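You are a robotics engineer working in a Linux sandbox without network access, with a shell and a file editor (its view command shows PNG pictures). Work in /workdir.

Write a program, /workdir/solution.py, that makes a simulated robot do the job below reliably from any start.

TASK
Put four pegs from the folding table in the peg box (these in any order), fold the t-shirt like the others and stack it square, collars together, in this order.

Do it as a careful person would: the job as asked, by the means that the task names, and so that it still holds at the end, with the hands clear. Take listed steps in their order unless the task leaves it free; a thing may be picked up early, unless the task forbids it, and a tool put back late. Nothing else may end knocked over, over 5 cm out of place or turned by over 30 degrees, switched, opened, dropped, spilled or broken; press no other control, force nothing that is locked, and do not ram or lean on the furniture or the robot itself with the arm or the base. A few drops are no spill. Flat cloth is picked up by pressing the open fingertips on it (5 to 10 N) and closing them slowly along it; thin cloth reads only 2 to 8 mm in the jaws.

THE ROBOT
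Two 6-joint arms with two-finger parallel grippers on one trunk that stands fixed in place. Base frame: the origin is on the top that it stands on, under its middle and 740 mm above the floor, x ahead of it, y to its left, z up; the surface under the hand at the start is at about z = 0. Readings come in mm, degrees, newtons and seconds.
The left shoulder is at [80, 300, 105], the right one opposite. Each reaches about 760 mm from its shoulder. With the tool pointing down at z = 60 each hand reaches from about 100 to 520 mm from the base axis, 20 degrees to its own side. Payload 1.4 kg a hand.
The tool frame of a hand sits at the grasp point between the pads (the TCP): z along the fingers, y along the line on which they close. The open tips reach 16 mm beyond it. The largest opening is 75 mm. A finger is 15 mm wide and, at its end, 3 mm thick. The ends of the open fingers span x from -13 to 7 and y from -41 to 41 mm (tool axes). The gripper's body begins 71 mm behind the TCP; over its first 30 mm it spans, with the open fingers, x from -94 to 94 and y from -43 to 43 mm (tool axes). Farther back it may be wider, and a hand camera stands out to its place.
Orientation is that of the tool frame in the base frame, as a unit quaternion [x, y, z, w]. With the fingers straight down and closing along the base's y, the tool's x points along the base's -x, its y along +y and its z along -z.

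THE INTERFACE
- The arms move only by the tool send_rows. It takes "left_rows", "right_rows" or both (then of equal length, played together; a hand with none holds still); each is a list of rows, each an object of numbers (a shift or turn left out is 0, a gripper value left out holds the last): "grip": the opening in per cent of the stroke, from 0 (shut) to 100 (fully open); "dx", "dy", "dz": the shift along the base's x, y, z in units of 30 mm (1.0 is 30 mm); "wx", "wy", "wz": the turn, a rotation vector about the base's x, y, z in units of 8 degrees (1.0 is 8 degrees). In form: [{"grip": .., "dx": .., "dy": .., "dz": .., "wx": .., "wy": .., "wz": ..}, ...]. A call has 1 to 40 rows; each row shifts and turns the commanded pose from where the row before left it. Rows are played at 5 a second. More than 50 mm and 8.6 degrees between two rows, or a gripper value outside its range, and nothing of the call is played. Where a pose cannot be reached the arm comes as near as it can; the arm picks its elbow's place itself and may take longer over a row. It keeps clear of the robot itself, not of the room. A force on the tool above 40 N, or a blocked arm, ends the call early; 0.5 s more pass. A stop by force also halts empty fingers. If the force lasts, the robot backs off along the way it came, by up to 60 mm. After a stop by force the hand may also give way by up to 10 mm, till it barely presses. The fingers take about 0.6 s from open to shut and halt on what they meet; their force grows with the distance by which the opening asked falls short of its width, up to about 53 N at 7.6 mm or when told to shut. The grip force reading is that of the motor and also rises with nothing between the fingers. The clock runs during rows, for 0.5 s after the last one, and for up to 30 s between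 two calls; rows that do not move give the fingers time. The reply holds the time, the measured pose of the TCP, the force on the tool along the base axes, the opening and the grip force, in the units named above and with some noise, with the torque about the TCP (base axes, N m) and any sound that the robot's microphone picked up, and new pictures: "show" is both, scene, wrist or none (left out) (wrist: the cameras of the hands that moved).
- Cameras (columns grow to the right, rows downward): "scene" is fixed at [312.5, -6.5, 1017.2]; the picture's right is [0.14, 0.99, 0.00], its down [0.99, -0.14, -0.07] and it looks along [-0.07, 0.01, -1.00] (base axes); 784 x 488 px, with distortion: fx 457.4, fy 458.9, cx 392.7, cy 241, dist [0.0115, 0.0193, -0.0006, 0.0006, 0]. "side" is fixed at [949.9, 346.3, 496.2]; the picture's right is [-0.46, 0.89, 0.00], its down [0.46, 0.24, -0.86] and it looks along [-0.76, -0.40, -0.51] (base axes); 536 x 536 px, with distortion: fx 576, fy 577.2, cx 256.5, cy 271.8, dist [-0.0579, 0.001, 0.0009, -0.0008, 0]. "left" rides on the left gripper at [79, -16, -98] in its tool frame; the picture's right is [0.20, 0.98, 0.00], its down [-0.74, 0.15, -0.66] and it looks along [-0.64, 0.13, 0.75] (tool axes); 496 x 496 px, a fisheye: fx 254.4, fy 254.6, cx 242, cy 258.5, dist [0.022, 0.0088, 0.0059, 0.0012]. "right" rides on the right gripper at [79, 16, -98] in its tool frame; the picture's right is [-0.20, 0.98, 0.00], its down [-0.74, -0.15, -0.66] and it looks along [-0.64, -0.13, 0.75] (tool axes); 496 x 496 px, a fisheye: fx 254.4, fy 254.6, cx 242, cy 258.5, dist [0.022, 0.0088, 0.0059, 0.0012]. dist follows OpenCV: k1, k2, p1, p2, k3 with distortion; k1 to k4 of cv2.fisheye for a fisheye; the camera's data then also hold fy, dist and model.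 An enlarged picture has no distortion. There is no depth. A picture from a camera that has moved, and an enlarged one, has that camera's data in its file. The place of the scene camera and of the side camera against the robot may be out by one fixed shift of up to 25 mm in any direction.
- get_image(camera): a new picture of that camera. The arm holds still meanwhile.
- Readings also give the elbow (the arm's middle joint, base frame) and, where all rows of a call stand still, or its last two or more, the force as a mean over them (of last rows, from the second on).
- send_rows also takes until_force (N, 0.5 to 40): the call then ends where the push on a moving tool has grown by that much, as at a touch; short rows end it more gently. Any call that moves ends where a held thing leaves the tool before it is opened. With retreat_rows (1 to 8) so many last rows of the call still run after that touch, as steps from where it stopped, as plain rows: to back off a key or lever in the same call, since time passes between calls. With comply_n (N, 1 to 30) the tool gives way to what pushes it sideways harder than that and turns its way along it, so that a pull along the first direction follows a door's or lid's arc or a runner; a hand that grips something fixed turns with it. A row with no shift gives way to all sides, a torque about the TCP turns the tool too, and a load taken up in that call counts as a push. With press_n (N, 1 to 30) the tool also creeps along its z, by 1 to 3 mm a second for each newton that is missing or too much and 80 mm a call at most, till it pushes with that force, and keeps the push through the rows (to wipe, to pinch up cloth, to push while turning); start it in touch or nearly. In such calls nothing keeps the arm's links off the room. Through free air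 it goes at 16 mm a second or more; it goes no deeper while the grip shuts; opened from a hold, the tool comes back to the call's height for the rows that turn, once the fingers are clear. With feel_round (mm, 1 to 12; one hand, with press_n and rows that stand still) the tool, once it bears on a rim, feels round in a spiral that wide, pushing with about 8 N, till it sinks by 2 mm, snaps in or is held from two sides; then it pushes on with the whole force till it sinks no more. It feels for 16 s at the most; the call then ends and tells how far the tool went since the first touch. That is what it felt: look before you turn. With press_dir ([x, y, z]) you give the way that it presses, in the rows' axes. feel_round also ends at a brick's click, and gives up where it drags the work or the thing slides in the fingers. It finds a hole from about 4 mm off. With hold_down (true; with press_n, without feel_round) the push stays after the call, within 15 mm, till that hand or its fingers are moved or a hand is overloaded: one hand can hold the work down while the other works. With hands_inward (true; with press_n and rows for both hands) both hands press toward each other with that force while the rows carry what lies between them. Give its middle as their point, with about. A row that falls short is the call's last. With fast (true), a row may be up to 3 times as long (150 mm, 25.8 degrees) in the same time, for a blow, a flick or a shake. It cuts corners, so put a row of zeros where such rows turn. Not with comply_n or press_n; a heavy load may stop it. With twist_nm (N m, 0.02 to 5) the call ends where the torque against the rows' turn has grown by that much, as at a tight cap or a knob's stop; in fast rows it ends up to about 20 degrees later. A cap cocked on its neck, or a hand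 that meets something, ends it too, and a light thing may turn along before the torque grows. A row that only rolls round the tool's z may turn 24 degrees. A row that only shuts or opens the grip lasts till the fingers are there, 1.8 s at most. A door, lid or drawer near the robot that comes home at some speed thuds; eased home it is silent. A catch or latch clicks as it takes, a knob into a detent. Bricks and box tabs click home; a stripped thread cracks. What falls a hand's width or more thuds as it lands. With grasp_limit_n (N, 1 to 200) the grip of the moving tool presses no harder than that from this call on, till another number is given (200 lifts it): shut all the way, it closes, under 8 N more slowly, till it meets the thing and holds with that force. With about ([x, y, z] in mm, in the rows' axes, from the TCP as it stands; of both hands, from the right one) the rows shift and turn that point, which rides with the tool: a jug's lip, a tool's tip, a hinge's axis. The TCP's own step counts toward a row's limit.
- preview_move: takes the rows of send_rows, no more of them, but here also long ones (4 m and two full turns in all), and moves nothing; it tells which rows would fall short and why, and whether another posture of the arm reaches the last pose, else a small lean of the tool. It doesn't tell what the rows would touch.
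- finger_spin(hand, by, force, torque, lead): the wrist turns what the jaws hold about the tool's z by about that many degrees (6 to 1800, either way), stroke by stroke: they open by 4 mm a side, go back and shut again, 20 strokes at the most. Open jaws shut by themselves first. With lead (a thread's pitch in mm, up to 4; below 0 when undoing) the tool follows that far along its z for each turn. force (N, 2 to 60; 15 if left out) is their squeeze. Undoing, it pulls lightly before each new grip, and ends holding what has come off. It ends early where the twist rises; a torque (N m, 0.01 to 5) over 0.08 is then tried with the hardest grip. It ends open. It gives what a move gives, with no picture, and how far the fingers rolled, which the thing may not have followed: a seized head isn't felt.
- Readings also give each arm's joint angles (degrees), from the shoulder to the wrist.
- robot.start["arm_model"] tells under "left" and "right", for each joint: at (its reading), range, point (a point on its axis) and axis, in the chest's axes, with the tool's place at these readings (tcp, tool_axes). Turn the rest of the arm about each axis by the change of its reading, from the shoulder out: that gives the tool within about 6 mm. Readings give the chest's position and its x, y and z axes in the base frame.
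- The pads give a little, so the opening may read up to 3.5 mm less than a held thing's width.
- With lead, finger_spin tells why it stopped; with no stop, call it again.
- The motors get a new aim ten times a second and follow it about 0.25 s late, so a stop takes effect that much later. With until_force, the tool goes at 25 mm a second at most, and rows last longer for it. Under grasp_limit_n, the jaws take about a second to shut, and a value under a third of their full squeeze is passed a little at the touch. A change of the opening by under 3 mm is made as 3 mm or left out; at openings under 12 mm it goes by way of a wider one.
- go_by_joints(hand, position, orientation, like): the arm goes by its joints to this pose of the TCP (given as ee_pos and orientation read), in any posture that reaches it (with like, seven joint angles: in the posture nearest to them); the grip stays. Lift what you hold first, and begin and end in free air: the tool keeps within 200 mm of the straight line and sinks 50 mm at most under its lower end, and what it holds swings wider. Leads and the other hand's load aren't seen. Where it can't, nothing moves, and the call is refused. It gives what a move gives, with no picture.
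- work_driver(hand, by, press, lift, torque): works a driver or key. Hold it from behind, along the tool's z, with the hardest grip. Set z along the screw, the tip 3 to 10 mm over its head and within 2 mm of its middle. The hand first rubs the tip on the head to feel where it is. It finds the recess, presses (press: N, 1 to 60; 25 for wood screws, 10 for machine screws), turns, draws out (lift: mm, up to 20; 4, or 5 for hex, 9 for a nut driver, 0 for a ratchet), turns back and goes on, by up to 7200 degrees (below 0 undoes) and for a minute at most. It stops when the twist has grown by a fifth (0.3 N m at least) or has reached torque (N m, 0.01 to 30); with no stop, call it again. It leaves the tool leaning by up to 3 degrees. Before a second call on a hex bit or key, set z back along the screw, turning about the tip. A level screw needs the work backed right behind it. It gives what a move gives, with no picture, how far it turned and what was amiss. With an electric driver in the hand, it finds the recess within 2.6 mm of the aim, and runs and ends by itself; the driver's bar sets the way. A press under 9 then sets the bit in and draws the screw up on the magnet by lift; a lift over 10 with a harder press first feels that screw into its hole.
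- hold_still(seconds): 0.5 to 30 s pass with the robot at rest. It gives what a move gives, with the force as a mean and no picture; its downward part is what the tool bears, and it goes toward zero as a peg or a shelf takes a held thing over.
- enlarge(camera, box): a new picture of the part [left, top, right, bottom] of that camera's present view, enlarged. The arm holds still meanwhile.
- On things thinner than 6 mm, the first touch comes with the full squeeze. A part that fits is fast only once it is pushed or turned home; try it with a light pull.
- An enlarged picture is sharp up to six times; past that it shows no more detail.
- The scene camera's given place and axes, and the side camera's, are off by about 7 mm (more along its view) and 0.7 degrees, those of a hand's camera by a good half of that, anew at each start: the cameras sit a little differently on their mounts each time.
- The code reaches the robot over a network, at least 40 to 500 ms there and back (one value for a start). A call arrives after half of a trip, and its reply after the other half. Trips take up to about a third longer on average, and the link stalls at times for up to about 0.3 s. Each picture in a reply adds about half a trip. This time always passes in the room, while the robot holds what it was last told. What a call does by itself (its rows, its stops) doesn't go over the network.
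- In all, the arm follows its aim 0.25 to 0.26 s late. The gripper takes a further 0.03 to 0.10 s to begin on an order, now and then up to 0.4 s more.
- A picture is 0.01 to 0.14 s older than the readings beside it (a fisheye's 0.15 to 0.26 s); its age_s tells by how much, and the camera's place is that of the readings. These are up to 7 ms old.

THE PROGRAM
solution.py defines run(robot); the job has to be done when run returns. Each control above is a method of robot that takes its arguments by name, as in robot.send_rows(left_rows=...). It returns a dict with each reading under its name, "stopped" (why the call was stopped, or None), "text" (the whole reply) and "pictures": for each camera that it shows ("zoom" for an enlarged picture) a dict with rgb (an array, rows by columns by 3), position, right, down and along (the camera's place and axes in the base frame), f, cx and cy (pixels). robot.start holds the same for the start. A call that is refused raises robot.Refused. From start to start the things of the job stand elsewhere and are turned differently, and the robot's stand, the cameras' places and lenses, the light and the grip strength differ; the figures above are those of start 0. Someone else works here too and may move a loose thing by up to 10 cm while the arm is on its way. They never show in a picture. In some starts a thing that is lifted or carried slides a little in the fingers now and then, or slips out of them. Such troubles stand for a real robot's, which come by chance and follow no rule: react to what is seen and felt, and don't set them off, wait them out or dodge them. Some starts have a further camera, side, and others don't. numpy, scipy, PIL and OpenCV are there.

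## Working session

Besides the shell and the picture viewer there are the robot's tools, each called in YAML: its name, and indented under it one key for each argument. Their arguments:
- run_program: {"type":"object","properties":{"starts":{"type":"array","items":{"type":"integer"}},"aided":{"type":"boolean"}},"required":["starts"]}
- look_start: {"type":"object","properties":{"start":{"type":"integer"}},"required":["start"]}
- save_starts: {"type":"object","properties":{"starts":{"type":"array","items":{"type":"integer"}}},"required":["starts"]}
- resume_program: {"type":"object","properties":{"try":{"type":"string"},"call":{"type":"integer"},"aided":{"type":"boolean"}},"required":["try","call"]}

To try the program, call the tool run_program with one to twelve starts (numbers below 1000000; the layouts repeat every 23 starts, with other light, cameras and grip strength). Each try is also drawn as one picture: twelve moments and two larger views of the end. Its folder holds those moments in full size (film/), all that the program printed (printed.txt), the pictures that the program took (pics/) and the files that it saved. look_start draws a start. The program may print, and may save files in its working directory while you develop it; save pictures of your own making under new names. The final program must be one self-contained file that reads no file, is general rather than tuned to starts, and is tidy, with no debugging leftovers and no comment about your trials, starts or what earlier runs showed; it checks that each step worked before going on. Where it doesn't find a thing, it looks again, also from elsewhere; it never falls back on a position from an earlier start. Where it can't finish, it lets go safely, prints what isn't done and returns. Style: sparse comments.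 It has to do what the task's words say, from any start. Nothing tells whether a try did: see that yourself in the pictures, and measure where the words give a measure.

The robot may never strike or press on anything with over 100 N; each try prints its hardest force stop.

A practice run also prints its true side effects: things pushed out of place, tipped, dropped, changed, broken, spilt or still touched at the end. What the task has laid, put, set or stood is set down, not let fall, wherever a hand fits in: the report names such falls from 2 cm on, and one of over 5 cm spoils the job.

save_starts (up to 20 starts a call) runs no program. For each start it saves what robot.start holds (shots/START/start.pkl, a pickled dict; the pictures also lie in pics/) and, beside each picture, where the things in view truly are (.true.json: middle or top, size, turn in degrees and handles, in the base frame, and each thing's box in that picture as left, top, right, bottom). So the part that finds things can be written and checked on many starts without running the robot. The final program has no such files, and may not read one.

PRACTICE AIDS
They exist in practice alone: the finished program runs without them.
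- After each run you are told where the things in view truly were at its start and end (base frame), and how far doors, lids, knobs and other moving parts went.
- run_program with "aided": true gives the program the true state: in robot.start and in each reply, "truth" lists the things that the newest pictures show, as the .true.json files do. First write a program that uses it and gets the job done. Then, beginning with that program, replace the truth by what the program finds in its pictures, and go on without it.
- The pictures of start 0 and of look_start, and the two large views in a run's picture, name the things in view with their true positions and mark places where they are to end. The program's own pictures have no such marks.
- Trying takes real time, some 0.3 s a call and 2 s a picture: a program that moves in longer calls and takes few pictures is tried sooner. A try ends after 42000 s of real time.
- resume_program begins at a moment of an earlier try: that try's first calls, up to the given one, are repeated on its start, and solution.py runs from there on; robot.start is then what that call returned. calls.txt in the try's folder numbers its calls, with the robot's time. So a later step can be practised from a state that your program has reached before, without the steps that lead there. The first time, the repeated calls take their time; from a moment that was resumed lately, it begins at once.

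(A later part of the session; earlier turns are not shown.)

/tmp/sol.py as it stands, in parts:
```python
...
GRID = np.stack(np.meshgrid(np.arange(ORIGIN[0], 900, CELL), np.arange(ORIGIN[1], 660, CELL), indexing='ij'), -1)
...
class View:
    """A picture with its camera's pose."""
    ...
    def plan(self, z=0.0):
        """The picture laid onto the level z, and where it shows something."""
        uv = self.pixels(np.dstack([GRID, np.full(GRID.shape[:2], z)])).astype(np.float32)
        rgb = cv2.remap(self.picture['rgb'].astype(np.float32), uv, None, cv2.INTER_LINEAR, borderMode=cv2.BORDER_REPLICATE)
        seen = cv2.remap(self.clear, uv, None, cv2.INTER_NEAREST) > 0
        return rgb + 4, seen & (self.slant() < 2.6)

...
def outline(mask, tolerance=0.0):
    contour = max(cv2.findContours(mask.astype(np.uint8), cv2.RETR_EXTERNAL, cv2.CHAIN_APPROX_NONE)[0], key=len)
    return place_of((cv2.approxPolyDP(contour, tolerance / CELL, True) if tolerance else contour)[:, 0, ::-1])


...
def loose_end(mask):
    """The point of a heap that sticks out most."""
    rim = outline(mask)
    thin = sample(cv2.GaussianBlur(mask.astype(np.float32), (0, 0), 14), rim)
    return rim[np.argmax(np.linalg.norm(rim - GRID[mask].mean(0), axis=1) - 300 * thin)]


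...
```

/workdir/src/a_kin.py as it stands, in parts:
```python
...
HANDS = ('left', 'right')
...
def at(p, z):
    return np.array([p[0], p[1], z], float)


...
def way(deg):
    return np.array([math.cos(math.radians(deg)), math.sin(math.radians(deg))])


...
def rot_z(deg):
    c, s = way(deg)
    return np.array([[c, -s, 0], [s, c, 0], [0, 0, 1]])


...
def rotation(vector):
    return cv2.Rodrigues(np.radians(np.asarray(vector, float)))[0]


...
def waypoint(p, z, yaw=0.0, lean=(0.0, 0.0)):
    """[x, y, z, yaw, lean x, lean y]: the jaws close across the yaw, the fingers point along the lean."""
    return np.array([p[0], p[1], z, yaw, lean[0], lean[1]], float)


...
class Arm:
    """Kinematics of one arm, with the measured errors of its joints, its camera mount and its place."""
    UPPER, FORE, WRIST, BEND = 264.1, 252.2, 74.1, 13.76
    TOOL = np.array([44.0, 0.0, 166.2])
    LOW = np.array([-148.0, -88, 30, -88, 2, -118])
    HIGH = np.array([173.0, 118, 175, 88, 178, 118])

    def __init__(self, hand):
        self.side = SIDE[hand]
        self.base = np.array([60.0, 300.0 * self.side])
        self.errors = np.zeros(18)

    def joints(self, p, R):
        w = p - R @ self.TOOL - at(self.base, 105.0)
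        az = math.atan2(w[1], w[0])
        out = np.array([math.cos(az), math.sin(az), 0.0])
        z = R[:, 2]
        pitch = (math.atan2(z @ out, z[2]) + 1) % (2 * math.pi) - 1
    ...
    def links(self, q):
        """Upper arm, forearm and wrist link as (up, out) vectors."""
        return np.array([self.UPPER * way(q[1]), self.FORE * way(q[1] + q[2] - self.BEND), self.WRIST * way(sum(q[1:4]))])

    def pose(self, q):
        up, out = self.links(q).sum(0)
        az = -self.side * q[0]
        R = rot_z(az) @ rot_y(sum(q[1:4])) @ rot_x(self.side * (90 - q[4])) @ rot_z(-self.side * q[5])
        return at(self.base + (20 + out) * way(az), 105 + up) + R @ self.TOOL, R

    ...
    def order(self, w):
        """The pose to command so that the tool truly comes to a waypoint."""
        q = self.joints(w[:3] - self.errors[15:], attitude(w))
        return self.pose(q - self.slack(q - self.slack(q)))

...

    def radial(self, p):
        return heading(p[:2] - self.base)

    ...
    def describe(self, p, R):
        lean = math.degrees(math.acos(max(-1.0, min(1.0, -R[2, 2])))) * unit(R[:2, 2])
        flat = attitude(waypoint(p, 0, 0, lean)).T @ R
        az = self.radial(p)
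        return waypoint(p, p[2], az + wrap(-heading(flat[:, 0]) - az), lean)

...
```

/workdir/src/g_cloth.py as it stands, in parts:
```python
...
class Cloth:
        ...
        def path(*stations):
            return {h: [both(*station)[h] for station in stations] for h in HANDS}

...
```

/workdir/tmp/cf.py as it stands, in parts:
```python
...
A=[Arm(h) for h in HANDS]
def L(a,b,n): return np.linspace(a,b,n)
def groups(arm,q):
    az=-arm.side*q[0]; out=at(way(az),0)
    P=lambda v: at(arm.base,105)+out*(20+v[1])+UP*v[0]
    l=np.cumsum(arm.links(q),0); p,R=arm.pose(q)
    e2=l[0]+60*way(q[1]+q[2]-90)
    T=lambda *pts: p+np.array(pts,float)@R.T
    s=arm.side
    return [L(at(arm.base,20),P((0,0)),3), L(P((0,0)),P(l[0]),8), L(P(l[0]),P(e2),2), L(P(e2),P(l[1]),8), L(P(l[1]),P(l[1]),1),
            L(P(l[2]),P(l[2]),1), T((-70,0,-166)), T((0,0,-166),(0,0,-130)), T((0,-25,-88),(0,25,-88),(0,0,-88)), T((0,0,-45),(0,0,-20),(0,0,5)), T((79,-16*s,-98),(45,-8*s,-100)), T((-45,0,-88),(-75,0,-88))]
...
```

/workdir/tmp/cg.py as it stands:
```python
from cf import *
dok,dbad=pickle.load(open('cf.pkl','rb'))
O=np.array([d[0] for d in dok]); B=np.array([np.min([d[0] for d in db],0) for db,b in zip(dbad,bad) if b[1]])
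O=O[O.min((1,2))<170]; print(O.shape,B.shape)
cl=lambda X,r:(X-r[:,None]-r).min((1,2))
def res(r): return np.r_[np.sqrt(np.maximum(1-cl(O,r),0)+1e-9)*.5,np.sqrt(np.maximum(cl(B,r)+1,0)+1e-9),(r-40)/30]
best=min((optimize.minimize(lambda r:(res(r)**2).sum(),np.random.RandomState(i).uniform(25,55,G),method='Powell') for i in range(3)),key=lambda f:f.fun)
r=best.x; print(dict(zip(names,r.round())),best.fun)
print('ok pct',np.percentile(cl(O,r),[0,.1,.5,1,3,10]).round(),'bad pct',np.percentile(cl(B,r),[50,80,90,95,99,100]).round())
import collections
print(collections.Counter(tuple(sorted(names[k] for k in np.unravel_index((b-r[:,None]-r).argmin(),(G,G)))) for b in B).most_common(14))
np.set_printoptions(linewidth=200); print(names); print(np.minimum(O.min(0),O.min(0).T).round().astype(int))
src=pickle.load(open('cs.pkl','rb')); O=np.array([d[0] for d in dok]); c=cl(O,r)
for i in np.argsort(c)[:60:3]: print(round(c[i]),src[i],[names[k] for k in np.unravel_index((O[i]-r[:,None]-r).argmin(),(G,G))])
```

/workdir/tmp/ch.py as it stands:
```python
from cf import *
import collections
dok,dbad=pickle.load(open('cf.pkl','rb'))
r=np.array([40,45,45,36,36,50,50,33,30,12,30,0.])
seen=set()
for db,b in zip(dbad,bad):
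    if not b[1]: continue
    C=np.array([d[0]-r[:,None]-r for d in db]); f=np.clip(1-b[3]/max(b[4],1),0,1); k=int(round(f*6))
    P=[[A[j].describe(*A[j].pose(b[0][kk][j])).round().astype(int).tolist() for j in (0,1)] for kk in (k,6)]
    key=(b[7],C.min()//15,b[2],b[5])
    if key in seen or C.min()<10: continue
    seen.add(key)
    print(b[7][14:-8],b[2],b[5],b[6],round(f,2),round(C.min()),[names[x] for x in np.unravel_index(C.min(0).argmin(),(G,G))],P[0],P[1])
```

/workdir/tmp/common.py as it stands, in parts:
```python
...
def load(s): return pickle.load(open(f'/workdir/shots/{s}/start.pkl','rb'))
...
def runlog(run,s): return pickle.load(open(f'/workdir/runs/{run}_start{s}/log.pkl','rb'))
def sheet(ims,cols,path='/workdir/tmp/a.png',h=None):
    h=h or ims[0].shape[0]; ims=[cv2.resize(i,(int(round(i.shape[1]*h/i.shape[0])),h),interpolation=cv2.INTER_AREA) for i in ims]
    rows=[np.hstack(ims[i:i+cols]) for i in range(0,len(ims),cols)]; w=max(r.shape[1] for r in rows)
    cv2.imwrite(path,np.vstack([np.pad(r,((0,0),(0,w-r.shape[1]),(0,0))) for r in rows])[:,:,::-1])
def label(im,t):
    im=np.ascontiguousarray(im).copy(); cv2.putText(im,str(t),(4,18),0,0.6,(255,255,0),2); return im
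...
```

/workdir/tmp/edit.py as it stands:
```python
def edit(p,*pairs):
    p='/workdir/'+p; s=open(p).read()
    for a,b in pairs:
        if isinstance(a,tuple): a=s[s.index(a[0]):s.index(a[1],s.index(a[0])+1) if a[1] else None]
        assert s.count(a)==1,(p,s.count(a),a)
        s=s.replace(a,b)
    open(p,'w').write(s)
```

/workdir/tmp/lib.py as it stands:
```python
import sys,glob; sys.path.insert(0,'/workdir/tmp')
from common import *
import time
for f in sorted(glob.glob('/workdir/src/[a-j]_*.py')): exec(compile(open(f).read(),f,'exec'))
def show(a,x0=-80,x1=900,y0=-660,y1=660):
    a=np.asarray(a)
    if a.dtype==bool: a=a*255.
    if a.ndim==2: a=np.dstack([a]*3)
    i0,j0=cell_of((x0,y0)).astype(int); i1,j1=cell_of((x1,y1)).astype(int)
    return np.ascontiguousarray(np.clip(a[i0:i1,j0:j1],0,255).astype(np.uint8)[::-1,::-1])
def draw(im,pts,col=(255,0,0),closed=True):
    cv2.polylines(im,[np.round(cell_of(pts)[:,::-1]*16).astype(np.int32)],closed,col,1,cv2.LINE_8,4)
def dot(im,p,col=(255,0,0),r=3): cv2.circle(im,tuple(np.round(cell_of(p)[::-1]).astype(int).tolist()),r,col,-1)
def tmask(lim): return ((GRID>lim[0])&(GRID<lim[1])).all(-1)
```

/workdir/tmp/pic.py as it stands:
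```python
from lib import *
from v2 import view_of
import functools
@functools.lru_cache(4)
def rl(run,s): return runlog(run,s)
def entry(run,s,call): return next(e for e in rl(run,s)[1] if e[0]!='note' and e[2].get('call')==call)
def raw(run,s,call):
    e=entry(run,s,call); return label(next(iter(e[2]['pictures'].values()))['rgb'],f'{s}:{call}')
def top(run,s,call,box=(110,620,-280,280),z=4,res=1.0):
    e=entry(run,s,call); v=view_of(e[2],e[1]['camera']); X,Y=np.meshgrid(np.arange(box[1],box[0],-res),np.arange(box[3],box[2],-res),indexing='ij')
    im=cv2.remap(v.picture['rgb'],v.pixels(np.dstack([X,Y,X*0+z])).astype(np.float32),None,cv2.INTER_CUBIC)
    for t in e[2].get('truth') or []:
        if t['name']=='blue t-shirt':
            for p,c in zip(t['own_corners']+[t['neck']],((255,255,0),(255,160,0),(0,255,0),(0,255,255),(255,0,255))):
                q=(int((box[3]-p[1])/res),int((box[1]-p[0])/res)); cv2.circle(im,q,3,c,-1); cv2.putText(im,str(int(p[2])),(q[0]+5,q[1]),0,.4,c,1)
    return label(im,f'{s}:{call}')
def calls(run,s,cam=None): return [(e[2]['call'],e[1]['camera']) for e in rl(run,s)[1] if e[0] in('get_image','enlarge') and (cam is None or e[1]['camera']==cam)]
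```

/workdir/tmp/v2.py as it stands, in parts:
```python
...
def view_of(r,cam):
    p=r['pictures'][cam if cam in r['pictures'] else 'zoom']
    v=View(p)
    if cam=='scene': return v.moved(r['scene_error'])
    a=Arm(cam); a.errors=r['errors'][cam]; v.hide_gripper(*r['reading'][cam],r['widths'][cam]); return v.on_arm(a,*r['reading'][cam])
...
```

View /workdir/tmp/a.png

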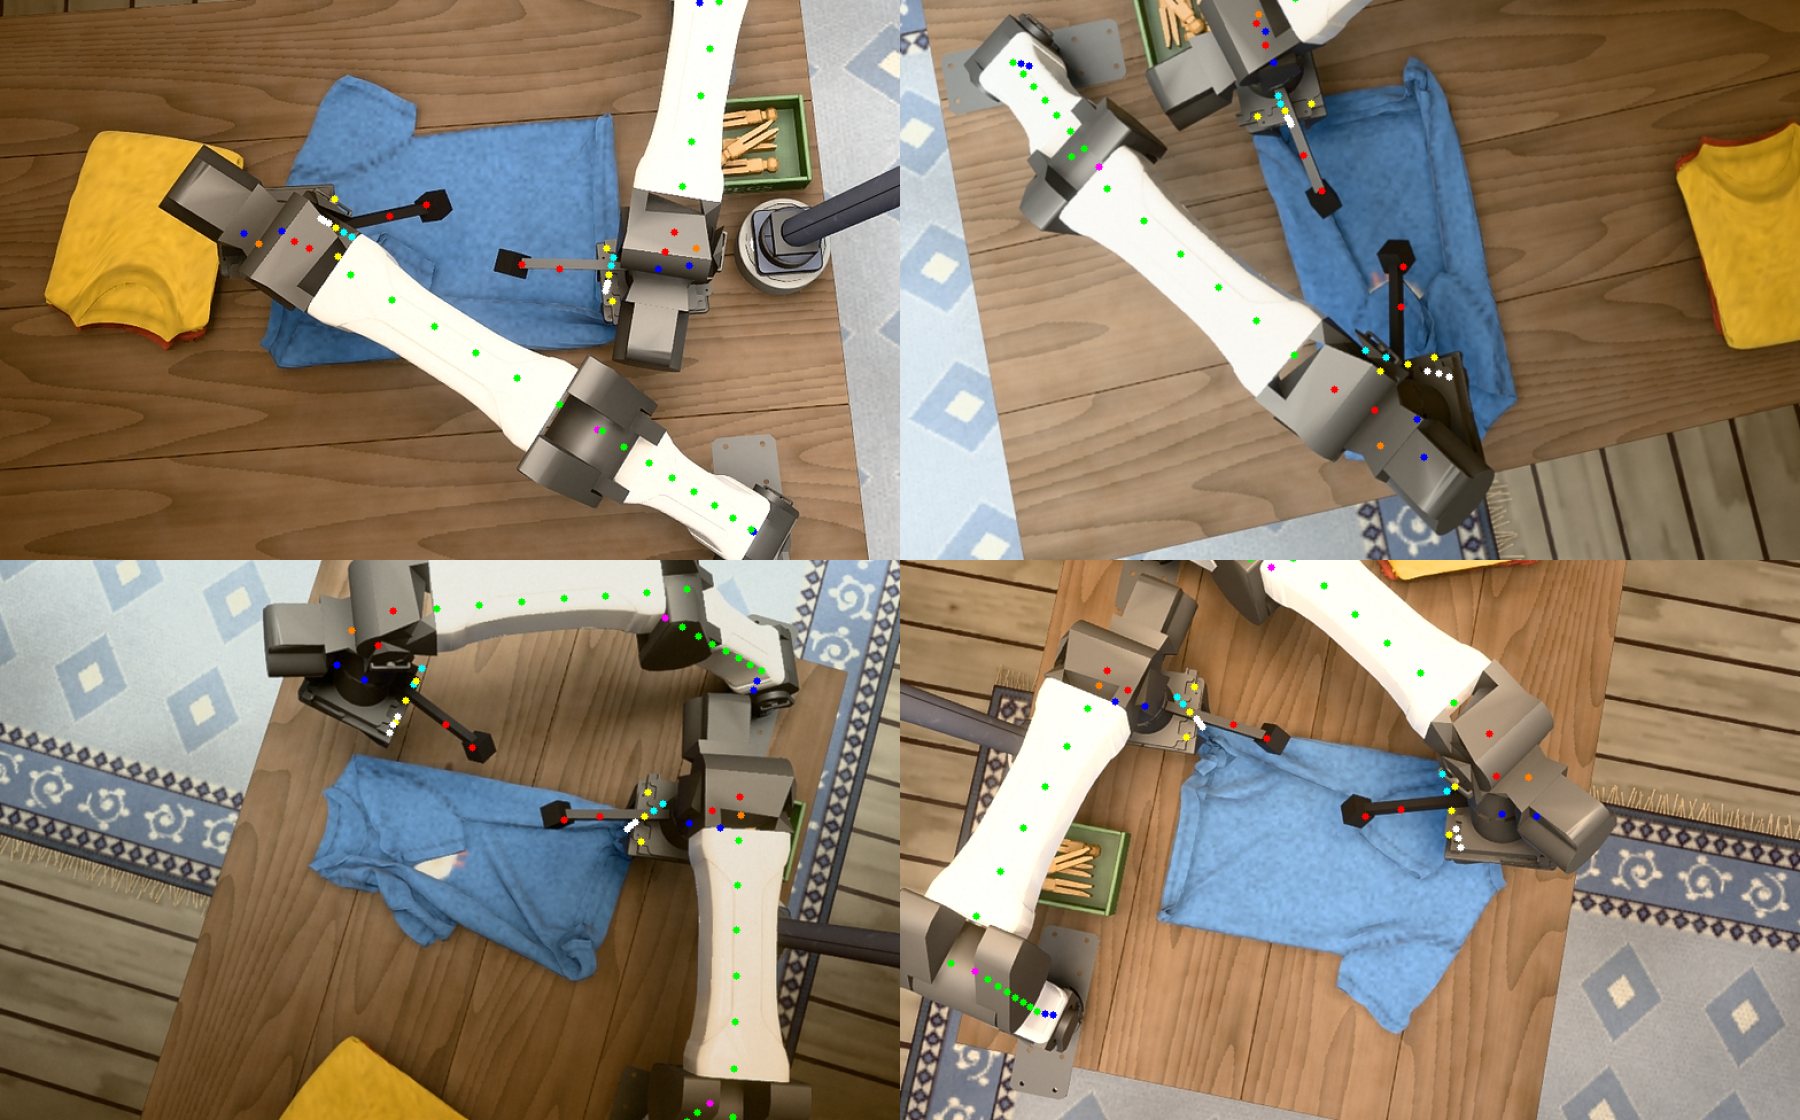

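```bash
cd /workdir/tmp && python3 - <<'E'
import sys; sys.path.insert(0,'/workdir/tmp')
from edit import edit
edit('tmp/cf.py',(("    return [L(at(arm.base,20)","pole="),'''    n=way(sum(q[1:4])-90); lat=at(way(az+90),0)
    return [L(at(arm.base,20),P((0,0)),3), L(P((0,0)),P(l[0]),8), np.array([P(e)+k*lat for e in (l[0],e2) for k in (-20,20)]), L(P(e2),P(l[1]),8), np.array([P(l[1])+k*lat for k in (-12,12)]),
            L(P(l[2]),P(l[2]),1), L(P(l[2]+30*n),P(l[2]+55*n),2), T((-44,0,-130)), T(*[(x,y,-88) for x in (-72,-44,-16) for y in (-22,22)]), T((0,0,-45),(0,0,-20),(0,0,5)), T((85,-17*s,-105)), T(*L((85,-17*s,-105),(0,0,-130),4)[1:])]
names='base upper elbow fore w1 w2 w2b motor plate finger cam stalk'.split(); G=len(names)
'''))
E
python3 cf.py && python3 cg.py | cut -c1-420 | sed 's/np.float64//g' | head -28
```

```text
(2076, 12, 12) (680, 12, 12)
{'base': (40.0), 'upper': (74.0), 'elbow': (40.0), 'fore': (50.0), 'w1': (45.0), 'w2': (40.0), 'w2b': (41.0), 'motor': (25.0), 'plate': (-21.0), 'finger': (40.0), 'cam': (18.0), 'stalk': (0.0)} 671.2140900420071
ok pct [-74. -53. -25. -20. -12.   5.] bad pct [-28.  -9.  -5.  -1.   6.  11.]
[(('upper', 'w2b'), 415), (('fore', 'w2b'), 129), (('fore', 'fore'), 57), (('w2b', 'w2b'), 27), (('cam', 'cam'), 14), (('cam', 'w2b'), 11), (('elbow', 'w2b'), 9), (('w1', 'w2b'), 5), (('fore', 'w1'), 3), (('upper', 'w1'), 3), (('finger', 'w2b'), 2), (('cam', 'upper'), 2), (('cam', 'fore'), 1), (('cam', 'finger'), 1)]
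['base', 'upper', 'elbow', 'fore', 'w1', 'w2', 'w2b', 'motor', 'plate', 'finger', 'cam', 'stalk']
[[562 409 398 221 216 175 141 154 111 134 112 135]
 [409 284 260  73  73  85  45  98  68  96  18  39]
 [398 260 242  54  54  74  35  79  54 109  72  51]
 [221  73  54  81  81 109  54 118 115 148  80 101]
 [216  73  54  81 131 130  79 141 127 138  72  94]
 [175  85  74 109 130 127  80 117  84 127  65  88]
 [141  45  35  54  79  80  75  90  81 109  51  69]
 [154  98  79 118 141 117  90 105  59  97  44  57]
 [111  68  54 115 127  84  81  59  24  43  10   7]
 [134  96 109 148 138 127 109  97  43  89  73  88]
 [112  18  72  80  72  65  51  44  10  73  40  19]
 [135  39  51 101  94  88  69  57   7  88  19  34]]
-74 ('009_start20', 153, 5, 2, 7, 7) ['cam', 'upper']
-49 ('009_start12', 758, 2, 2, 13, 13) ['upper', 'w2b']
-30 ('009_start7', 241, 5, 2, 13, 6) ['w2b', 'upper']
-26 ('009_start1', 192, 6, 2, 13, 13) ['upper', 'w2b']
-24 ('009_start5', 251, 12, 2, 13, 13) ['w2b', 'upper']
-23 ('009_start2', 295, 6, 2, 13, 13) ['upper', 'w2b']
-21 ('009_start5', 251, 10, 2, 13, 13) ['w2b', 'upper']
-19 ('009_start2', 295, 5, 2, 13, 13) ['upper', 'w2b']
-19 ('009_start19', 233, 6, 2, 13, 13) ['upper', 'w2b']
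-18 ('009_start1', 192, 5, 2, 13, 13) ['upper', 'w2b']
-17 ('009_start5', 221, 9, 2, 13, 10) ['w2b', 'upper']
```

```bash
cd /workdir/tmp && cat > q.py <<'E'
from pic import *
for s,c in((20,153),(12,758),(7,241),(1,192)):
    e=entry('009',s,c); print(s,c,e[2]['text'][:500]); 
    for h in HANDS:
        a=Arm(h); a.errors=e[2]['errors'][h]; p,R=a.order(e[2]['aim'][h]); o=[]
        for r in e[1][h+'_rows']:
            p=p+30*np.array([r[k] for k in('dx','dy','dz')]); R=rotation(8*np.array([r[k] for k in('wx','wy','wz')]))@R; o.append(a.describe(p,R).round().astype(int).tolist())
        print(h,e[2]['reading'][h][0],e[2]['aim'][h].round(),o[3:7])
E
python3 q.py
```

```text
20 153 every row is in reach
left [107.1 606.1 201. ] [115. 600. 200.  80.   2.   9.] [[239, -183, 156, 41, 6, -13], [240, -184, 85, 41, 4, -7], [240, -185, 21, 41, 2, -2]]
right [ 105.5 -603.7  199. ] [ 115. -600.  200.  -80.    2.   -9.] [[514, -161, 156, 67, 16, 7], [515, -160, 85, 67, 7, 4], [516, -160, 21, 67, 2, 3]]
12 758 every row is in reach
left [436.5   5.9 141.1] [437.   3. 139.   0.  10. -13.] [[451, 67, 150, -1, 16, -5], [452, 67, 81, -1, 10, -2], [452, 67, 18, -1, 10, -2], [452, 53, 24, -1, 10, -2]]
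right [196.1  74.3 156.9] [188.  64. 152. 180.   1.   2.] [[206, 91, 151, 3, 0, 10], [206, 91, 82, 3, -4, -1], [206, 90, 19, 3, -4, -1], [206, 74, 32, 3, -4, -1]]
7 241 left hand would fall short: row 6, 7 (row 6: the arm would meet the other arm; short by 53.0 mm and 2.0 degrees; another posture of the arm reaches the last pose)
right hand would fall short: row 7, 9, 10, 11, 12 (row 7: the arm would meet the other arm; short by 43.0 mm and 0.0 degrees; another posture of the arm reaches the last pose)
left [110.3 592.5 194.3] [115. 600. 200.  80.   2.  12.] [[197, -170, 151, -185, 4, -11], [197, -171, 81, -185, 2, -2], [197, -171, 17, -185, 1, 1], [197, -152, 34, -185, 1, 1]]
right [ 114.4 -599.7  203.2] [ 115. -600.  200.  -80.    2.  -12.] [[468, -242, 153, -22, 11, 1], [468, -242, 83, -22, 0, -1], [468, -242, 19, -22, 0, -1], [474, -214, 62, -22, 0, -1]]
1 192 every row is in reach
left [104.9 612.5 199.9] [115. 596. 197.  80.   2.   9.] [[427, 122, 156, 2, 5, -10], [428, 122, 84, 2, -3, -7], [429, 121, 19, 2, -9, -4], [428, 102, 38, 2, -9, -4]]
right [ 5.259e+02 -4.000e-01  1.686e+02] [534.  -7. 160. -58.  20.  13.] [[174, 129, 156, 178, 2, 7], [174, 131, 85, 178, 1, 4], [175, 133, 21, 178, 1, 4], [174, 117, 33, 178, 1, 4]]
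```

```bash
cd /workdir/tmp && sed -i 's/^r=np.array.*/r=np.array([40,42,42,40,40,40,40,35,20,12,0,0.])/' ch.py && python3 ch.py | cut -c1-260 | head -24; cat > ci.py <<'E'
from cf import *
dok,dbad=pickle.load(open('cf.pkl','rb'))
r=np.array([40,42,42,40,40,40,40,35,20,12,0,0.])
O=np.array([(d[0]-r[:,None]-r).min() for d in dok]); B=np.array([min((d[0]-r[:,None]-r).min() for d in db) for db,b in zip(dbad,bad) if b[1]])
bins=np.arange(-60,80,10); print(bins); print(np.histogram(O,bins)[0]); print(np.histogram(B,bins)[0])
E
python3 ci.py
```

```text
009_start1 left 2 2 0.87 10 ['elbow', 'w2b'] [[429, 152, 158, 6, 9, -6], [192, 128, 156, -5, 0, 12]] [[426, 122, 156, 2, 9, -7], [177, 129, 155, -2, -1, 12]]
009_start1 right 2 2 0.88 10 ['elbow', 'w2b'] [[429, 152, 158, 6, 9, -6], [192, 128, 156, -5, 0, 12]] [[426, 122, 156, 2, 9, -7], [177, 129, 155, -2, -1, 12]]
009_start12 left 2 1 0.93 20 ['elbow', 'w2b'] [[434, 178, 150, -1, 8, -5], [196, 125, 152, 3, 6, 11]] [[434, 178, 150, -1, 8, -5], [196, 125, 152, 3, 6, 11]]
009_start12 left 2 2 0.08 13 ['elbow', 'w2b'] [[434, 178, 150, -1, 8, -5], [196, 125, 152, 3, 0, 11]] [[435, 178, 81, -1, -1, -3], [196, 125, 82, 3, -3, 2]]
009_start12 right 2 2 0.84 13 ['elbow', 'w2b'] [[435, 178, 92, -1, 0, -3], [196, 125, 94, 3, -2, 3]] [[435, 178, 81, -1, -1, -3], [196, 125, 82, 3, -3, 2]]
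009_start12 left 1 1 0.24 10 ['elbow', 'w2b'] [[442, 24, 152, -1, 10, -13], [196, 74, 157, 183, 4, 1]] [[445, 37, 151, -1, 12, -12], [196, 74, 157, 183, 4, 1]]
009_start18 right 2 2 0.96 13 ['elbow', 'w2b'] [[448, 221, 151, 2, 7, -3], [173, 136, 149, 2, 5, 11]] [[448, 221, 151, 2, 7, -3], [173, 136, 149, 2, 5, 11]]
009_start19 left 2 2 0.76 11 ['elbow', 'w2b'] [[503, 178, 152, 0, 19, -2], [217, 110, 152, -8, 3, 8]] [[506, 146, 150, -4, 20, -3], [202, 111, 151, -6, 2, 8]]
009_start19 right 2 2 0.74 11 ['elbow', 'w2b'] [[499, 211, 155, 3, 18, 0], [232, 109, 152, -11, 4, 8]] [[506, 146, 150, -4, 20, -3], [202, 111, 151, -6, 2, 8]]
009_start19 left 2 1 0.93 25 ['elbow', 'w2b'] [[506, 146, 150, -4, 20, -3], [202, 111, 151, -6, -3, 11]] [[506, 146, 150, -4, 20, -3], [202, 111, 151, -6, -3, 11]]
009_start2 left 2 1 0.6 12 ['cam', 'plate'] [[379, 106, 105, 2, 2, -2], [190, 113, 103, 1, 1, 3]] [[379, 106, 81, 2, 0, -1], [190, 113, 80, 1, 0, 0]]
009_start4 left 2 2 0.6 10 ['elbow', 'w2b'] [[494, 203, 153, 4, 17, -2], [234, 121, 152, 161, 6, 10]] [[498, 137, 149, -3, 18, -5], [204, 124, 150, 181, 3, 8]]
009_start5 right 2 2 0.97 22 ['elbow', 'w2b'] [[438, 165, 155, 2, 9, -3], [181, 106, 148, 2, 1, 8]] [[438, 165, 155, 2, 9, -3], [181, 106, 148, 2, 1, 8]]
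009_start5 left 2 2 0.96 21 ['w2b', 'elbow'] [[184, -138, 158, 1, 3, -12], [463, -224, 148, 1, 10, 3]] [[184, -138, 158, 1, 3, -12], [463, -224, 148, 1, 10, 3]]
009_start5 right 1 1 0.91 15 ['cam', 'w2b'] [[470, -26, 160, 2, 23, -19], [235, -134, 41, 91, -3, -3]] [[470, -26, 160, 2, 23, -19], [260, -133, 41, 91, -4, -3]]
009_start7 right 2 2 0.87 13 ['elbow', 'w2b'] [[483, 122, 149, 0, 17, -3], [210, 62, 154, -3, 4, 7]] [[480, 126, 149, -2, 17, -3], [178, 91, 152, 1, 3, 8]]
009_start7 left 2 2 0.96 22 ['w2b', 'elbow'] [[202, -108, 147, -4, 10, -7], [465, -197, 153, -1, 11, 2]] [[202, -108, 147, -4, 10, -7], [465, -197, 153, -1, 11, 2]]
009_start7 right 2 1 0.55 16 ['w1', 'elbow'] [[201, -68, 50, -4, -5, 1], [464, -79, 109, -1, 11, 2]] [[201, -60, 52, -4, -5, 1], [464, -44, 113, -1, 14, 4]]
009_start8 left 2 2 0.55 12 ['elbow', 'w2b'] [[487, 258, 160, 7, 15, -1], [260, 114, 152, 143, 8, 10]] [[497, 165, 154, -4, 15, -4], [216, 122, 150, 173, 4, 7]]
009_start8 left 2 1 0.93 15 ['elbow', 'w2b'] [[497, 165, 154, -4, 15, -4], [214, 123, 148, -8, -1, 10]] [[497, 165, 154, -4, 15, -4], [214, 123, 148, -8, -1, 10]]
009_start8 right 2 2 0.87 18 ['elbow', 'w2b'] [[494, 196, 157, 18, 15, -4], [229, 120, 148, -10, 6, 9]] [[497, 165, 155, 16, 15, -5], [214, 123, 148, -8, 5, 9]]
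009_start8 right 2 2 0.87 14 ['elbow', 'w2b'] [[493, 196, 156, -1, 15, -3], [229, 120, 148, -29, 5, 7]] [[497, 165, 154, -4, 15, -4], [214, 123, 148, -27, 4, 6]]
[-60 -50 -40 -30 -20 -10   0  10  20  30  40  50  60  70]
[  0   2   0   1  12  45 142 231 209 255 294 280 212]
[  8  23  98 150 105  99 141  46   9   0   0   0   0]
```

```bash
cd /workdir/tmp && cat > cj.py <<'E'
from cf import *
import collections
dok,dbad=pickle.load(open('cf.pkl','rb'))
np.set_printoptions(linewidth=200,suppress=True)
OS=np.array([d[1][k] for d in dok for k in (0,1)]); OP=np.array([d[2][k] for d in dok for k in (0,1)])
print(names); print('pole',np.percentile(OP,[0,.1,.5],axis=0).round())
for g in (0,1): print(names[g],np.percentile(OS[:,g],[0,.1,.5],axis=0).round())
lp=np.percentile(OP,.03,axis=0); ls=np.percentile(OS[:,:2],.03,axis=0); ls[:,:5]=0
C=collections.Counter(); M=[]
for db,b in zip(dbad,bad):
    if b[1]: continue
    k=HANDS.index(b[2]); P=np.min([d[2][k] for d in db],0)-lp; S=np.min([d[1][k][:2] for d in db],0)-ls; S[:,:5]=99; P[:2]=99
    if P.min()<S.min(): C['pole',names[P.argmin()]]+=1; M.append(P.min())
    else: i,j=np.unravel_index(S.argmin(),S.shape); C[names[i],names[j]]+=1; M.append(S.min())
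    if M[-1]>12 and len(M)%3==0: print(round(M[-1]),b[2],A[k].describe(*A[k].pose(b[0][-1][k])).round(),b[3])
print(C.most_common(),np.percentile(M,[10,50,80,90,95,100]).round())
E
python3 cj.py | cut -c1-330 | head -40
```

```text
['base', 'upper', 'elbow', 'fore', 'w1', 'w2', 'w2b', 'motor', 'plate', 'finger', 'cam', 'stalk']
pole [[286.  74.  67.   5.  31.  43.  28.  56.  35.  63.   2.  22.]
 [286. 127. 109.  78.  71.  75.  50.  81.  53.  81.  35.  50.]
 [287. 152. 129. 101.  97. 102.  79. 103.  70. 109.  77.  78.]]
base [[  0.   0. 265. 132. 133. 102. 132. 103.  76.  74.  60.  68.]
 [  0.   0. 265. 175. 175. 129. 156. 116.  85.  96.  82.  90.]
 [  0.   0. 265. 207. 209. 169. 193. 150. 107. 117.  94. 112.]]
upper [[  0.   0.  20.  60. 125. 102. 132. 103.  76.  74.  49.  68.]
 [  0.   0.  20.  60. 161. 129. 156. 116.  85.  96.  71.  87.]
 [  0.   0.  20.  60. 187. 165. 191. 149. 107. 117.  82. 105.]]
12 right [128. -86.  17.  68.   9.  27.] 4.0
14 right [  28. -119.   16.   69.    0.    8.] 15.0
[(('pole', 'fore'), 144), (('base', 'finger'), 53), (('pole', 'motor'), 43), (('base', 'cam'), 41), (('pole', 'plate'), 25), (('base', 'plate'), 24), (('pole', 'w2b'), 22), (('upper', 'plate'), 21), (('pole', 'w1'), 17), (('pole', 'finger'), 15), (('base', 'stalk'), 14), (('pole', 'stalk'), 12), (('pole', 'w2'), 8), (('pole', 'c
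```

```bash
cd /workdir && python3 - <<'E'
import sys; sys.path.insert(0,'/workdir/tmp')
from edit import edit
edit('src/a_kin.py',
("    HIGH = np.array([173.0, 118, 175, 88, 178, 118])\n",
'''    HIGH = np.array([173.0, 118, 175, 88, 178, 118])
    GRIPPER = np.array([(-44, 0, -130), *itertools.product((-72, -44, -16), (-22, 22), [-88]), (0, 0, -45), (0, 0, -15),
                        (0, 0, 8), (85, -17, -105), (50, -10, -115)], float)
    RADII = np.array([42] * 4 + [47] * 4 + [40] * 7 + [44] * 2 + [35] + [20] * 6 + [16, 14, 10, 19, 10], float)
'''),
("    def radial(self, p):",
'''    def spheres(self, w):
        """Centres of the balls of RADII that stand for the arm at a waypoint."""
        p, R = self.order(w)
        q = self.joints(p, R)
        elbow, wrist, head = np.cumsum(self.links(q), 0)
        knee, motor = elbow + 60 * way(q[1] + q[2] - 90), way(sum(q[1:4]) - 90)
        up, out = np.array([*np.linspace((0, 0), elbow, 6)[1:5], elbow, elbow, knee, knee, *np.linspace(knee, wrist, 7)[1:],
                            head, head + 30 * motor, head + 58 * motor]).T
        aside = np.r_[[0] * 4, [-22, 22] * 2, [0] * 9]
        arm = np.c_[self.base + np.c_[20 + out, aside] @ rot_z(self.side * q[0])[:2, :2], 105 + up]
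        return np.vstack([arm, p + self.GRIPPER * (1, self.side, 1) @ R.T])

    def room(self, spheres):
        """How far the arm stays off the trunk and off its own foot."""
        trunk = np.linalg.norm(spheres[..., :2], axis=-1) - self.RADII - 56
        foot = np.hypot(np.linalg.norm(spheres[..., :2] - self.base, axis=-1), np.maximum(spheres[..., 2] - 120, 0)) - self.RADII - 78
        return min(trunk.min(), foot[..., -len(self.GRIPPER):].min())

    def radial(self, p):'''))
s=open('src/a_kin.py').read()
s+='''

def gap_between(left, right):
    """The least distance between both arms, given as spheres at the same moments."""
    return (np.linalg.norm(left[..., None, :] - right[..., None, :, :], axis=-1) - Arm.RADII - Arm.RADII[:, None]).min()
'''
open('src/a_kin.py','w').write(s)
E
cd tmp && cat > ck.py <<'E'
from lib import *
ok,bad=pickle.load(open('cd.pkl','rb')); A=[Arm(h) for h in HANDS]
S=lambda k,q:A[k].spheres(A[k].describe(*A[k].pose(q[:6])))
t=time.time(); so=[(S(0,q[0]),S(1,q[1])) for q in ok]; print((time.time()-t)/len(ok)/2)
sb=[[np.array([S(k,q[k]) for q in b[0]]) for k in (0,1)] for b in bad]
bins=np.arange(-50,50,5); print(bins)
print('gap ok ',np.histogram([gap_between(*s) for s in so],bins)[0]); print('gap bad',np.histogram([gap_between(*s) for s,b in zip(sb,bad) if b[1]],bins)[0])
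def parts(k,s):
    a=A[k]; return (np.linalg.norm(s[...,:2],axis=-1)-a.RADII-56).min(),(np.hypot(np.linalg.norm(s[...,:2]-a.base,axis=-1),np.maximum(s[...,2]-120,0))-a.RADII-78)[...,-12:].min()
po=np.array([parts(k,s[k]) for s in so for k in (0,1)]); pb=np.array([parts(HANDS.index(b[2]),s[HANDS.index(b[2])]) for s,b in zip(sb,bad) if not b[1]])
for j,n in enumerate(('pole','foot')):
    print(n,'ok ',np.histogram(po[:,j],bins)[0]); print(n,'bad',np.histogram(pb[pb.argmin(1)==j,j],bins)[0])
E
python3 ck.py
```

```text
0.0002729702487652379
[-50 -45 -40 -35 -30 -25 -20 -15 -10  -5   0   5  10  15  20  25  30  35
  40  45]
gap ok  [  0   0   0   1   6   4  12  18  22  48  66  90 125 107 110 122 113 117
 131]
gap bad [16 33 98 80 75 88 47 67 67 41 25  9  6  1  0  0  0  0  0]
pole ok  [15 15 19 13 12 18 25 35 48 44 38 68 80 77 62 87 68 59 68]
pole bad [3 2 4 1 1 0 4 0 1 0 0 1 0 0 0 0 0 0 0]
foot ok  [ 0  0  0  0  0  2  6  7 13 34 47 39 38 33 49 68 50 49 40]
foot bad [17 19 31  9 12  5  2  3  6  3  8  1  1  0  0  0  0  0  0]
```

```bash
cd /workdir/tmp && cat >> ck.py <<'E'
def pole(s,rp,rb,zb): 
    d=np.linalg.norm(s[...,:2],axis=-1); return (np.minimum(d-rp,np.hypot(d,np.maximum(s[...,2]-zb,0))-rb)-Arm.RADII).min()
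bins=np.arange(-70,45,7); print(bins)
sp=[s[HANDS.index(b[2])] for s,b in zip(sb,bad) if not b[1]]; sp=[s for s,p in zip(sp,pb) if p[0]<p[1]]
for rp,rb,zb in((20,20,0),(20,60,60),(20,70,105)):
    print('ok ',np.histogram([pole(s[k],rp,rb,zb) for s in so for k in(0,1)],bins)[0]); print('bad',np.histogram([pole(s,rp,rb,zb) for s in sp],bins)[0],len(sp))
E
python3 ck.py | tail -8
```

```text
foot bad [17 19 31  9 12  5  2  3  6  3  8  1  1  0  0  0  0  0  0]
[-70 -63 -56 -49 -42 -35 -28 -21 -14  -7   0   7  14  21  28  35  42]
ok  [ 0  0  0  1  3  6  4 23 20 24 20 19 34 57 66 49]
bad [  0  13  44 109  86  15  12   4   3   6   2   0   4   0   1   0] 300
ok  [ 0  0  0  1  3  6  5 25 23 28 22 20 39 58 88 66]
bad [  2  13  44 111  85  12  12   5   3   6   0   0   4   0   1   0] 300
ok  [ 0  0  0  3  5 12 15 41 34 30 45 47 50 79 90 79]
bad [  0  14  47 110  85  13  13   5   0   1   0   0   4   1   1   0] 300
```

```bash
cd /workdir/tmp && cat > q.py <<'E'
from pic import *
N=['H0','H1','S2','S3','C']
for s in (0,1,2,5,7,12,18,20,4,8,11,19):
    st,L=runlog('009',s); out=[]; T=None; hem=None
    for n,kw,r in L:
        if n=='enlarge':
            t=[t for t in r.get('truth') or [] if t['name']=='blue t-shirt']
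            if t: T=np.array(t[0]['own_corners']+[t[0]['neck']])[:,:2]; c=r['call']
        if n=='note' and kw[0]=='hem': hem=kw[1] and round(kw[1][0],1)
        if n=='note' and kw[0]=='pinch':
            ids=[(N[np.linalg.norm(T-w[:2],axis=1).argmin()],round(np.linalg.norm(T-w[:2],axis=1).min())) for w in kw[1].values()]
            out.append(f"{c}[{hem}]"+'/'.join(f'{a}:{b}' for a,b in ids))
        if n=='note' and kw[0]=='lay': out[-1]+=f'={kw[1]:.0f}'
        if n=='note' and kw[0]=='open': out.append(f'open({kw[1]:.0f},{kw[2]:.0f})')
    print(s,' '.join(out[:15]))
E
python3 q.py
cat > q2.py <<'E'
from pic import *
ims=[]
for s in range(23):
    st=load(s); v=View(st['pictures']['scene']); tab=np.ones(GRID.shape[:2],bool)&(GRID[...,0]<800)&(np.abs(GRID[...,1])<330)&(GRID[...,0]>100)
E
cat > q3.py <<'E'
from pic import *
ims=[]
for s in (0,1,2,5,7,12,18,20,4,8,11,19):
    st,L=runlog('009',s)
    i=next(i for i,e in enumerate(L) if e[0]=='note' and e[1][0]=='mask'); m=np.unpackbits(L[i][1][1])[:GRID[...,0].size].reshape(GRID.shape[:2])>0
    e=next(e for e in L[:i][::-1] if e[0]=='enlarge'); c=GRID[m].mean(0)
    im=np.ascontiguousarray(np.clip(view_of(e[2],'scene').plan(4)[0],0,255).astype(np.uint8)); rim=outline(m); draw(im,rim,(255,255,255))
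    dot(im,loose_end(m),(255,0,0),2); dot(im,rim[np.argmax(np.linalg.norm(rim-c,axis=1))],(0,255,0),1)
    t=[t for t in e[2]['truth'] if t['name']=='blue t-shirt'][0]; dot(im,t['own_corners'][3][:2],(0,255,255),1)
    ims.append(label(cv2.resize(show(im,c[0]-140,c[0]+140,c[1]-140,c[1]+140),(330,330),interpolation=cv2.INTER_CUBIC),s))
sheet(ims,6)
E
python3 q3.py
```

```text
0 179[None]C:31 188[17.799999237060547]H1:17/C:18=448 199[12.5]H0:19/C:50=393 210[12.300000190734863]H1:16/C:53=442 222[15.600000381469727]H0:13/C:45=363 234[19.899999618530273]C:57 243[23.899999618530273]H1:15/C:36=461 254[12.199999809265137]H0:13/C:31=423 open(63,26) 265[7.0]H0:27/H1:15 276[None]C:34 285[17.399999618530273]H0:32/C:46=425
1 105[None]C:31 114[17.200000762939453]H1:14/C:31=408 126[16.0]H0:23/C:28=393 open(71,17) 137[6.199999809265137]H0:15/H1:19=286 open(33,3) 150[6.800000190734863]S3:85/H0:20 200[6.800000190734863]S2:13/H1:13 213[6.800000190734863]C:47/C:84 224[6.800000190734863]S3:60/H1:137
2 136[None]C:31 145[24.600000381469727]H1:18/C:45=451 156[11.399999618530273]H0:12/C:51=396 167[14.0]H1:16/C:52=430 178[17.200000762939453]H0:14/C:44=330 189[17.600000381469727]C:41 200[16.899999618530273]H1:23/C:56=438 211[12.600000381469727]H0:14/C:48=400 open(58,7) 222[10.0]H0:10/H1:23=285 open(32,5) 234[7.900000095367432]S3:108/H0:26 249[12.100000381469727]H1:26 258[22.5]S3:28/H1:12=459 268[18.5]S3:39/S2:16=407
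5 140[None]C:49 149[18.200000762939453]H0:19/S2:34=443 161[20.899999618530273]H1:5/S2:45=355 172[12.5]H0:22/S2:64=449 183[15.199999809265137]H0:19/H1:20=280 open(66,0) 193[6.099999904632568]H0:36/H1:20=262 open(31,5) 204[10.0]S3:37/H0:29 217[10.0]S2:19/H1:19 260[15.100000381469727]H0:16 269[20.0]S2:66/H0:21=462 280[16.5]S2:48/S3:10=396 open(101,-2) 291[6.199999809265137]H1:16/H0:19=290
7 117[None]C:31 126[12.5]H1:67/C:74=366 137[18.100000381469727]H0:34/S2:16=443 148[17.5]S3:24/S2:14=462 open(78,-2) 159[3.5]H0:15/H1:19=300 open(5,5) 170[3.200000047683716]S3:14/H0:18 open(46,6) 247[9.800000190734863]H0:27/H1:18=257 open(28,8) 264[9.0]S3:51/H0:15 277[9.0]S2:15/H1:17 320[9.0]S3:100/S2:34 331[9.0]S3:65
12 108[None]C:31 117[15.300000190734863]H1:21/C:34=431 128[17.700000762939453]H1:71/S2:16=362 139[19.5]H1:71/C:94=446 151[16.100000381469727]H1:59/S2:21=341 163[14.699999809265137]H1:29 172[20.100000381469727]S3:40/H1:12=454 183[19.899999618530273]S3:5/S2:18=451 open(76,-1) 197[3.299999952316284]H0:17/H1:13=296 open(16,-1) 208[3.299999952316284]S3:10/H0:12 open(67,-1) open(67,-0) open(67,-0)
18 119[None]C:32 128[21.200000762939453]H1:22/C:25=441 139[14.399999618530273]H1:33/S2:18=343 150[11.800000190734863]H1:35/S3:79=459 161[18.299999237060547]S2:28/C:106=355 open(67,2) 172[3.200000047683716]H1:21/H0:22=293 open(7,2) 182[3.0]S2:21/H1:15 195[3.0]S3:35/H0:27 206[3.0]C:57/S3:61 215[25.799999237060547]H0:22 224[24.600000381469727]C:28/H0:27=468 236[24.0]C:21/H1:16=426 249[13.800000190734863]C:17/H0:14=454
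20 107[None]S3:20 116[17.600000381469727]H1:19/S3:9=475 126[17.700000762939453]S2:16/S3:11=462 open(67,73) 137[4.699999809265137]S3:75/H0:18 163[24.0]H1:27/H0:35=284 open(71,-1) 175[6.199999809265137]H1:18/H0:10=287 186[10.0]H1:14/C:82=441 197[13.300000190734863]H0:10/C:76=350 207[13.800000190734863]H1:11/C:76=452 220[14.0]H1:16/S2:9=351 open(5,18)
4 106[None]C:28 115[21.899999618530273]H1:12/C:75=388 126[19.0]H0:66/C:60=387 140[17.600000381469727]H0:80/S2:15=440 154[14.100000381469727]S3:17/S2:6=465 open(85,1) 168[3.4000000953674316]H0:18/H1:18=298 open(4,7) open(4,7)
8 112[None]C:29 124[21.200000762939453]H0:30/C:40=396 134[15.300000190734863]H0:33/S2:13=453 148[15.399999618530273]S3:21/S2:12=442 open(80,-1) 161[4.699999809265137]H0:17/H1:15=289 open(2,12) open(1,12)
11 111[None]C:31 120[19.100000381469727]H1:8/C:42=361 131[18.0]H0:9/S3:18=370 143[22.100000381469727]H0:6/C:37=408 155[21.700000762939453]H0:11/S2:18=358 167[14.699999809265137]H0:20 176[20.299999237060547]C:13/H0:17=445 187[21.399999618530273]S2:19/H0:15=478 199[16.299999237060547]S2:21/S3:15=476 open(89,1) 210[4.0]H1:20/H0:24=296 open(6,4) 221[3.9000000953674316]S2:21/H1:15
19 140[None]C:32 149[17.299999237060547]H0:22/C:61=420 160[23.0]H0:46/S2:17=459 174[12.100000381469727]S3:37/S2:7=454 open(79,-1) 186[5.900000095367432]H0:20/H1:18=290 open(6,8) 197[6.400000095367432]S3:23/H0:17 288[10.5]H1:10 298[15.5]S3:16/H1:12=469 308[19.600000381469727]S3:17/S2:33=460 open(85,-1) 319[2.299999952316284]H0:20/H1:23=299 open(11,3) 330[4.300000190734863]S3:17/H0:13
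```

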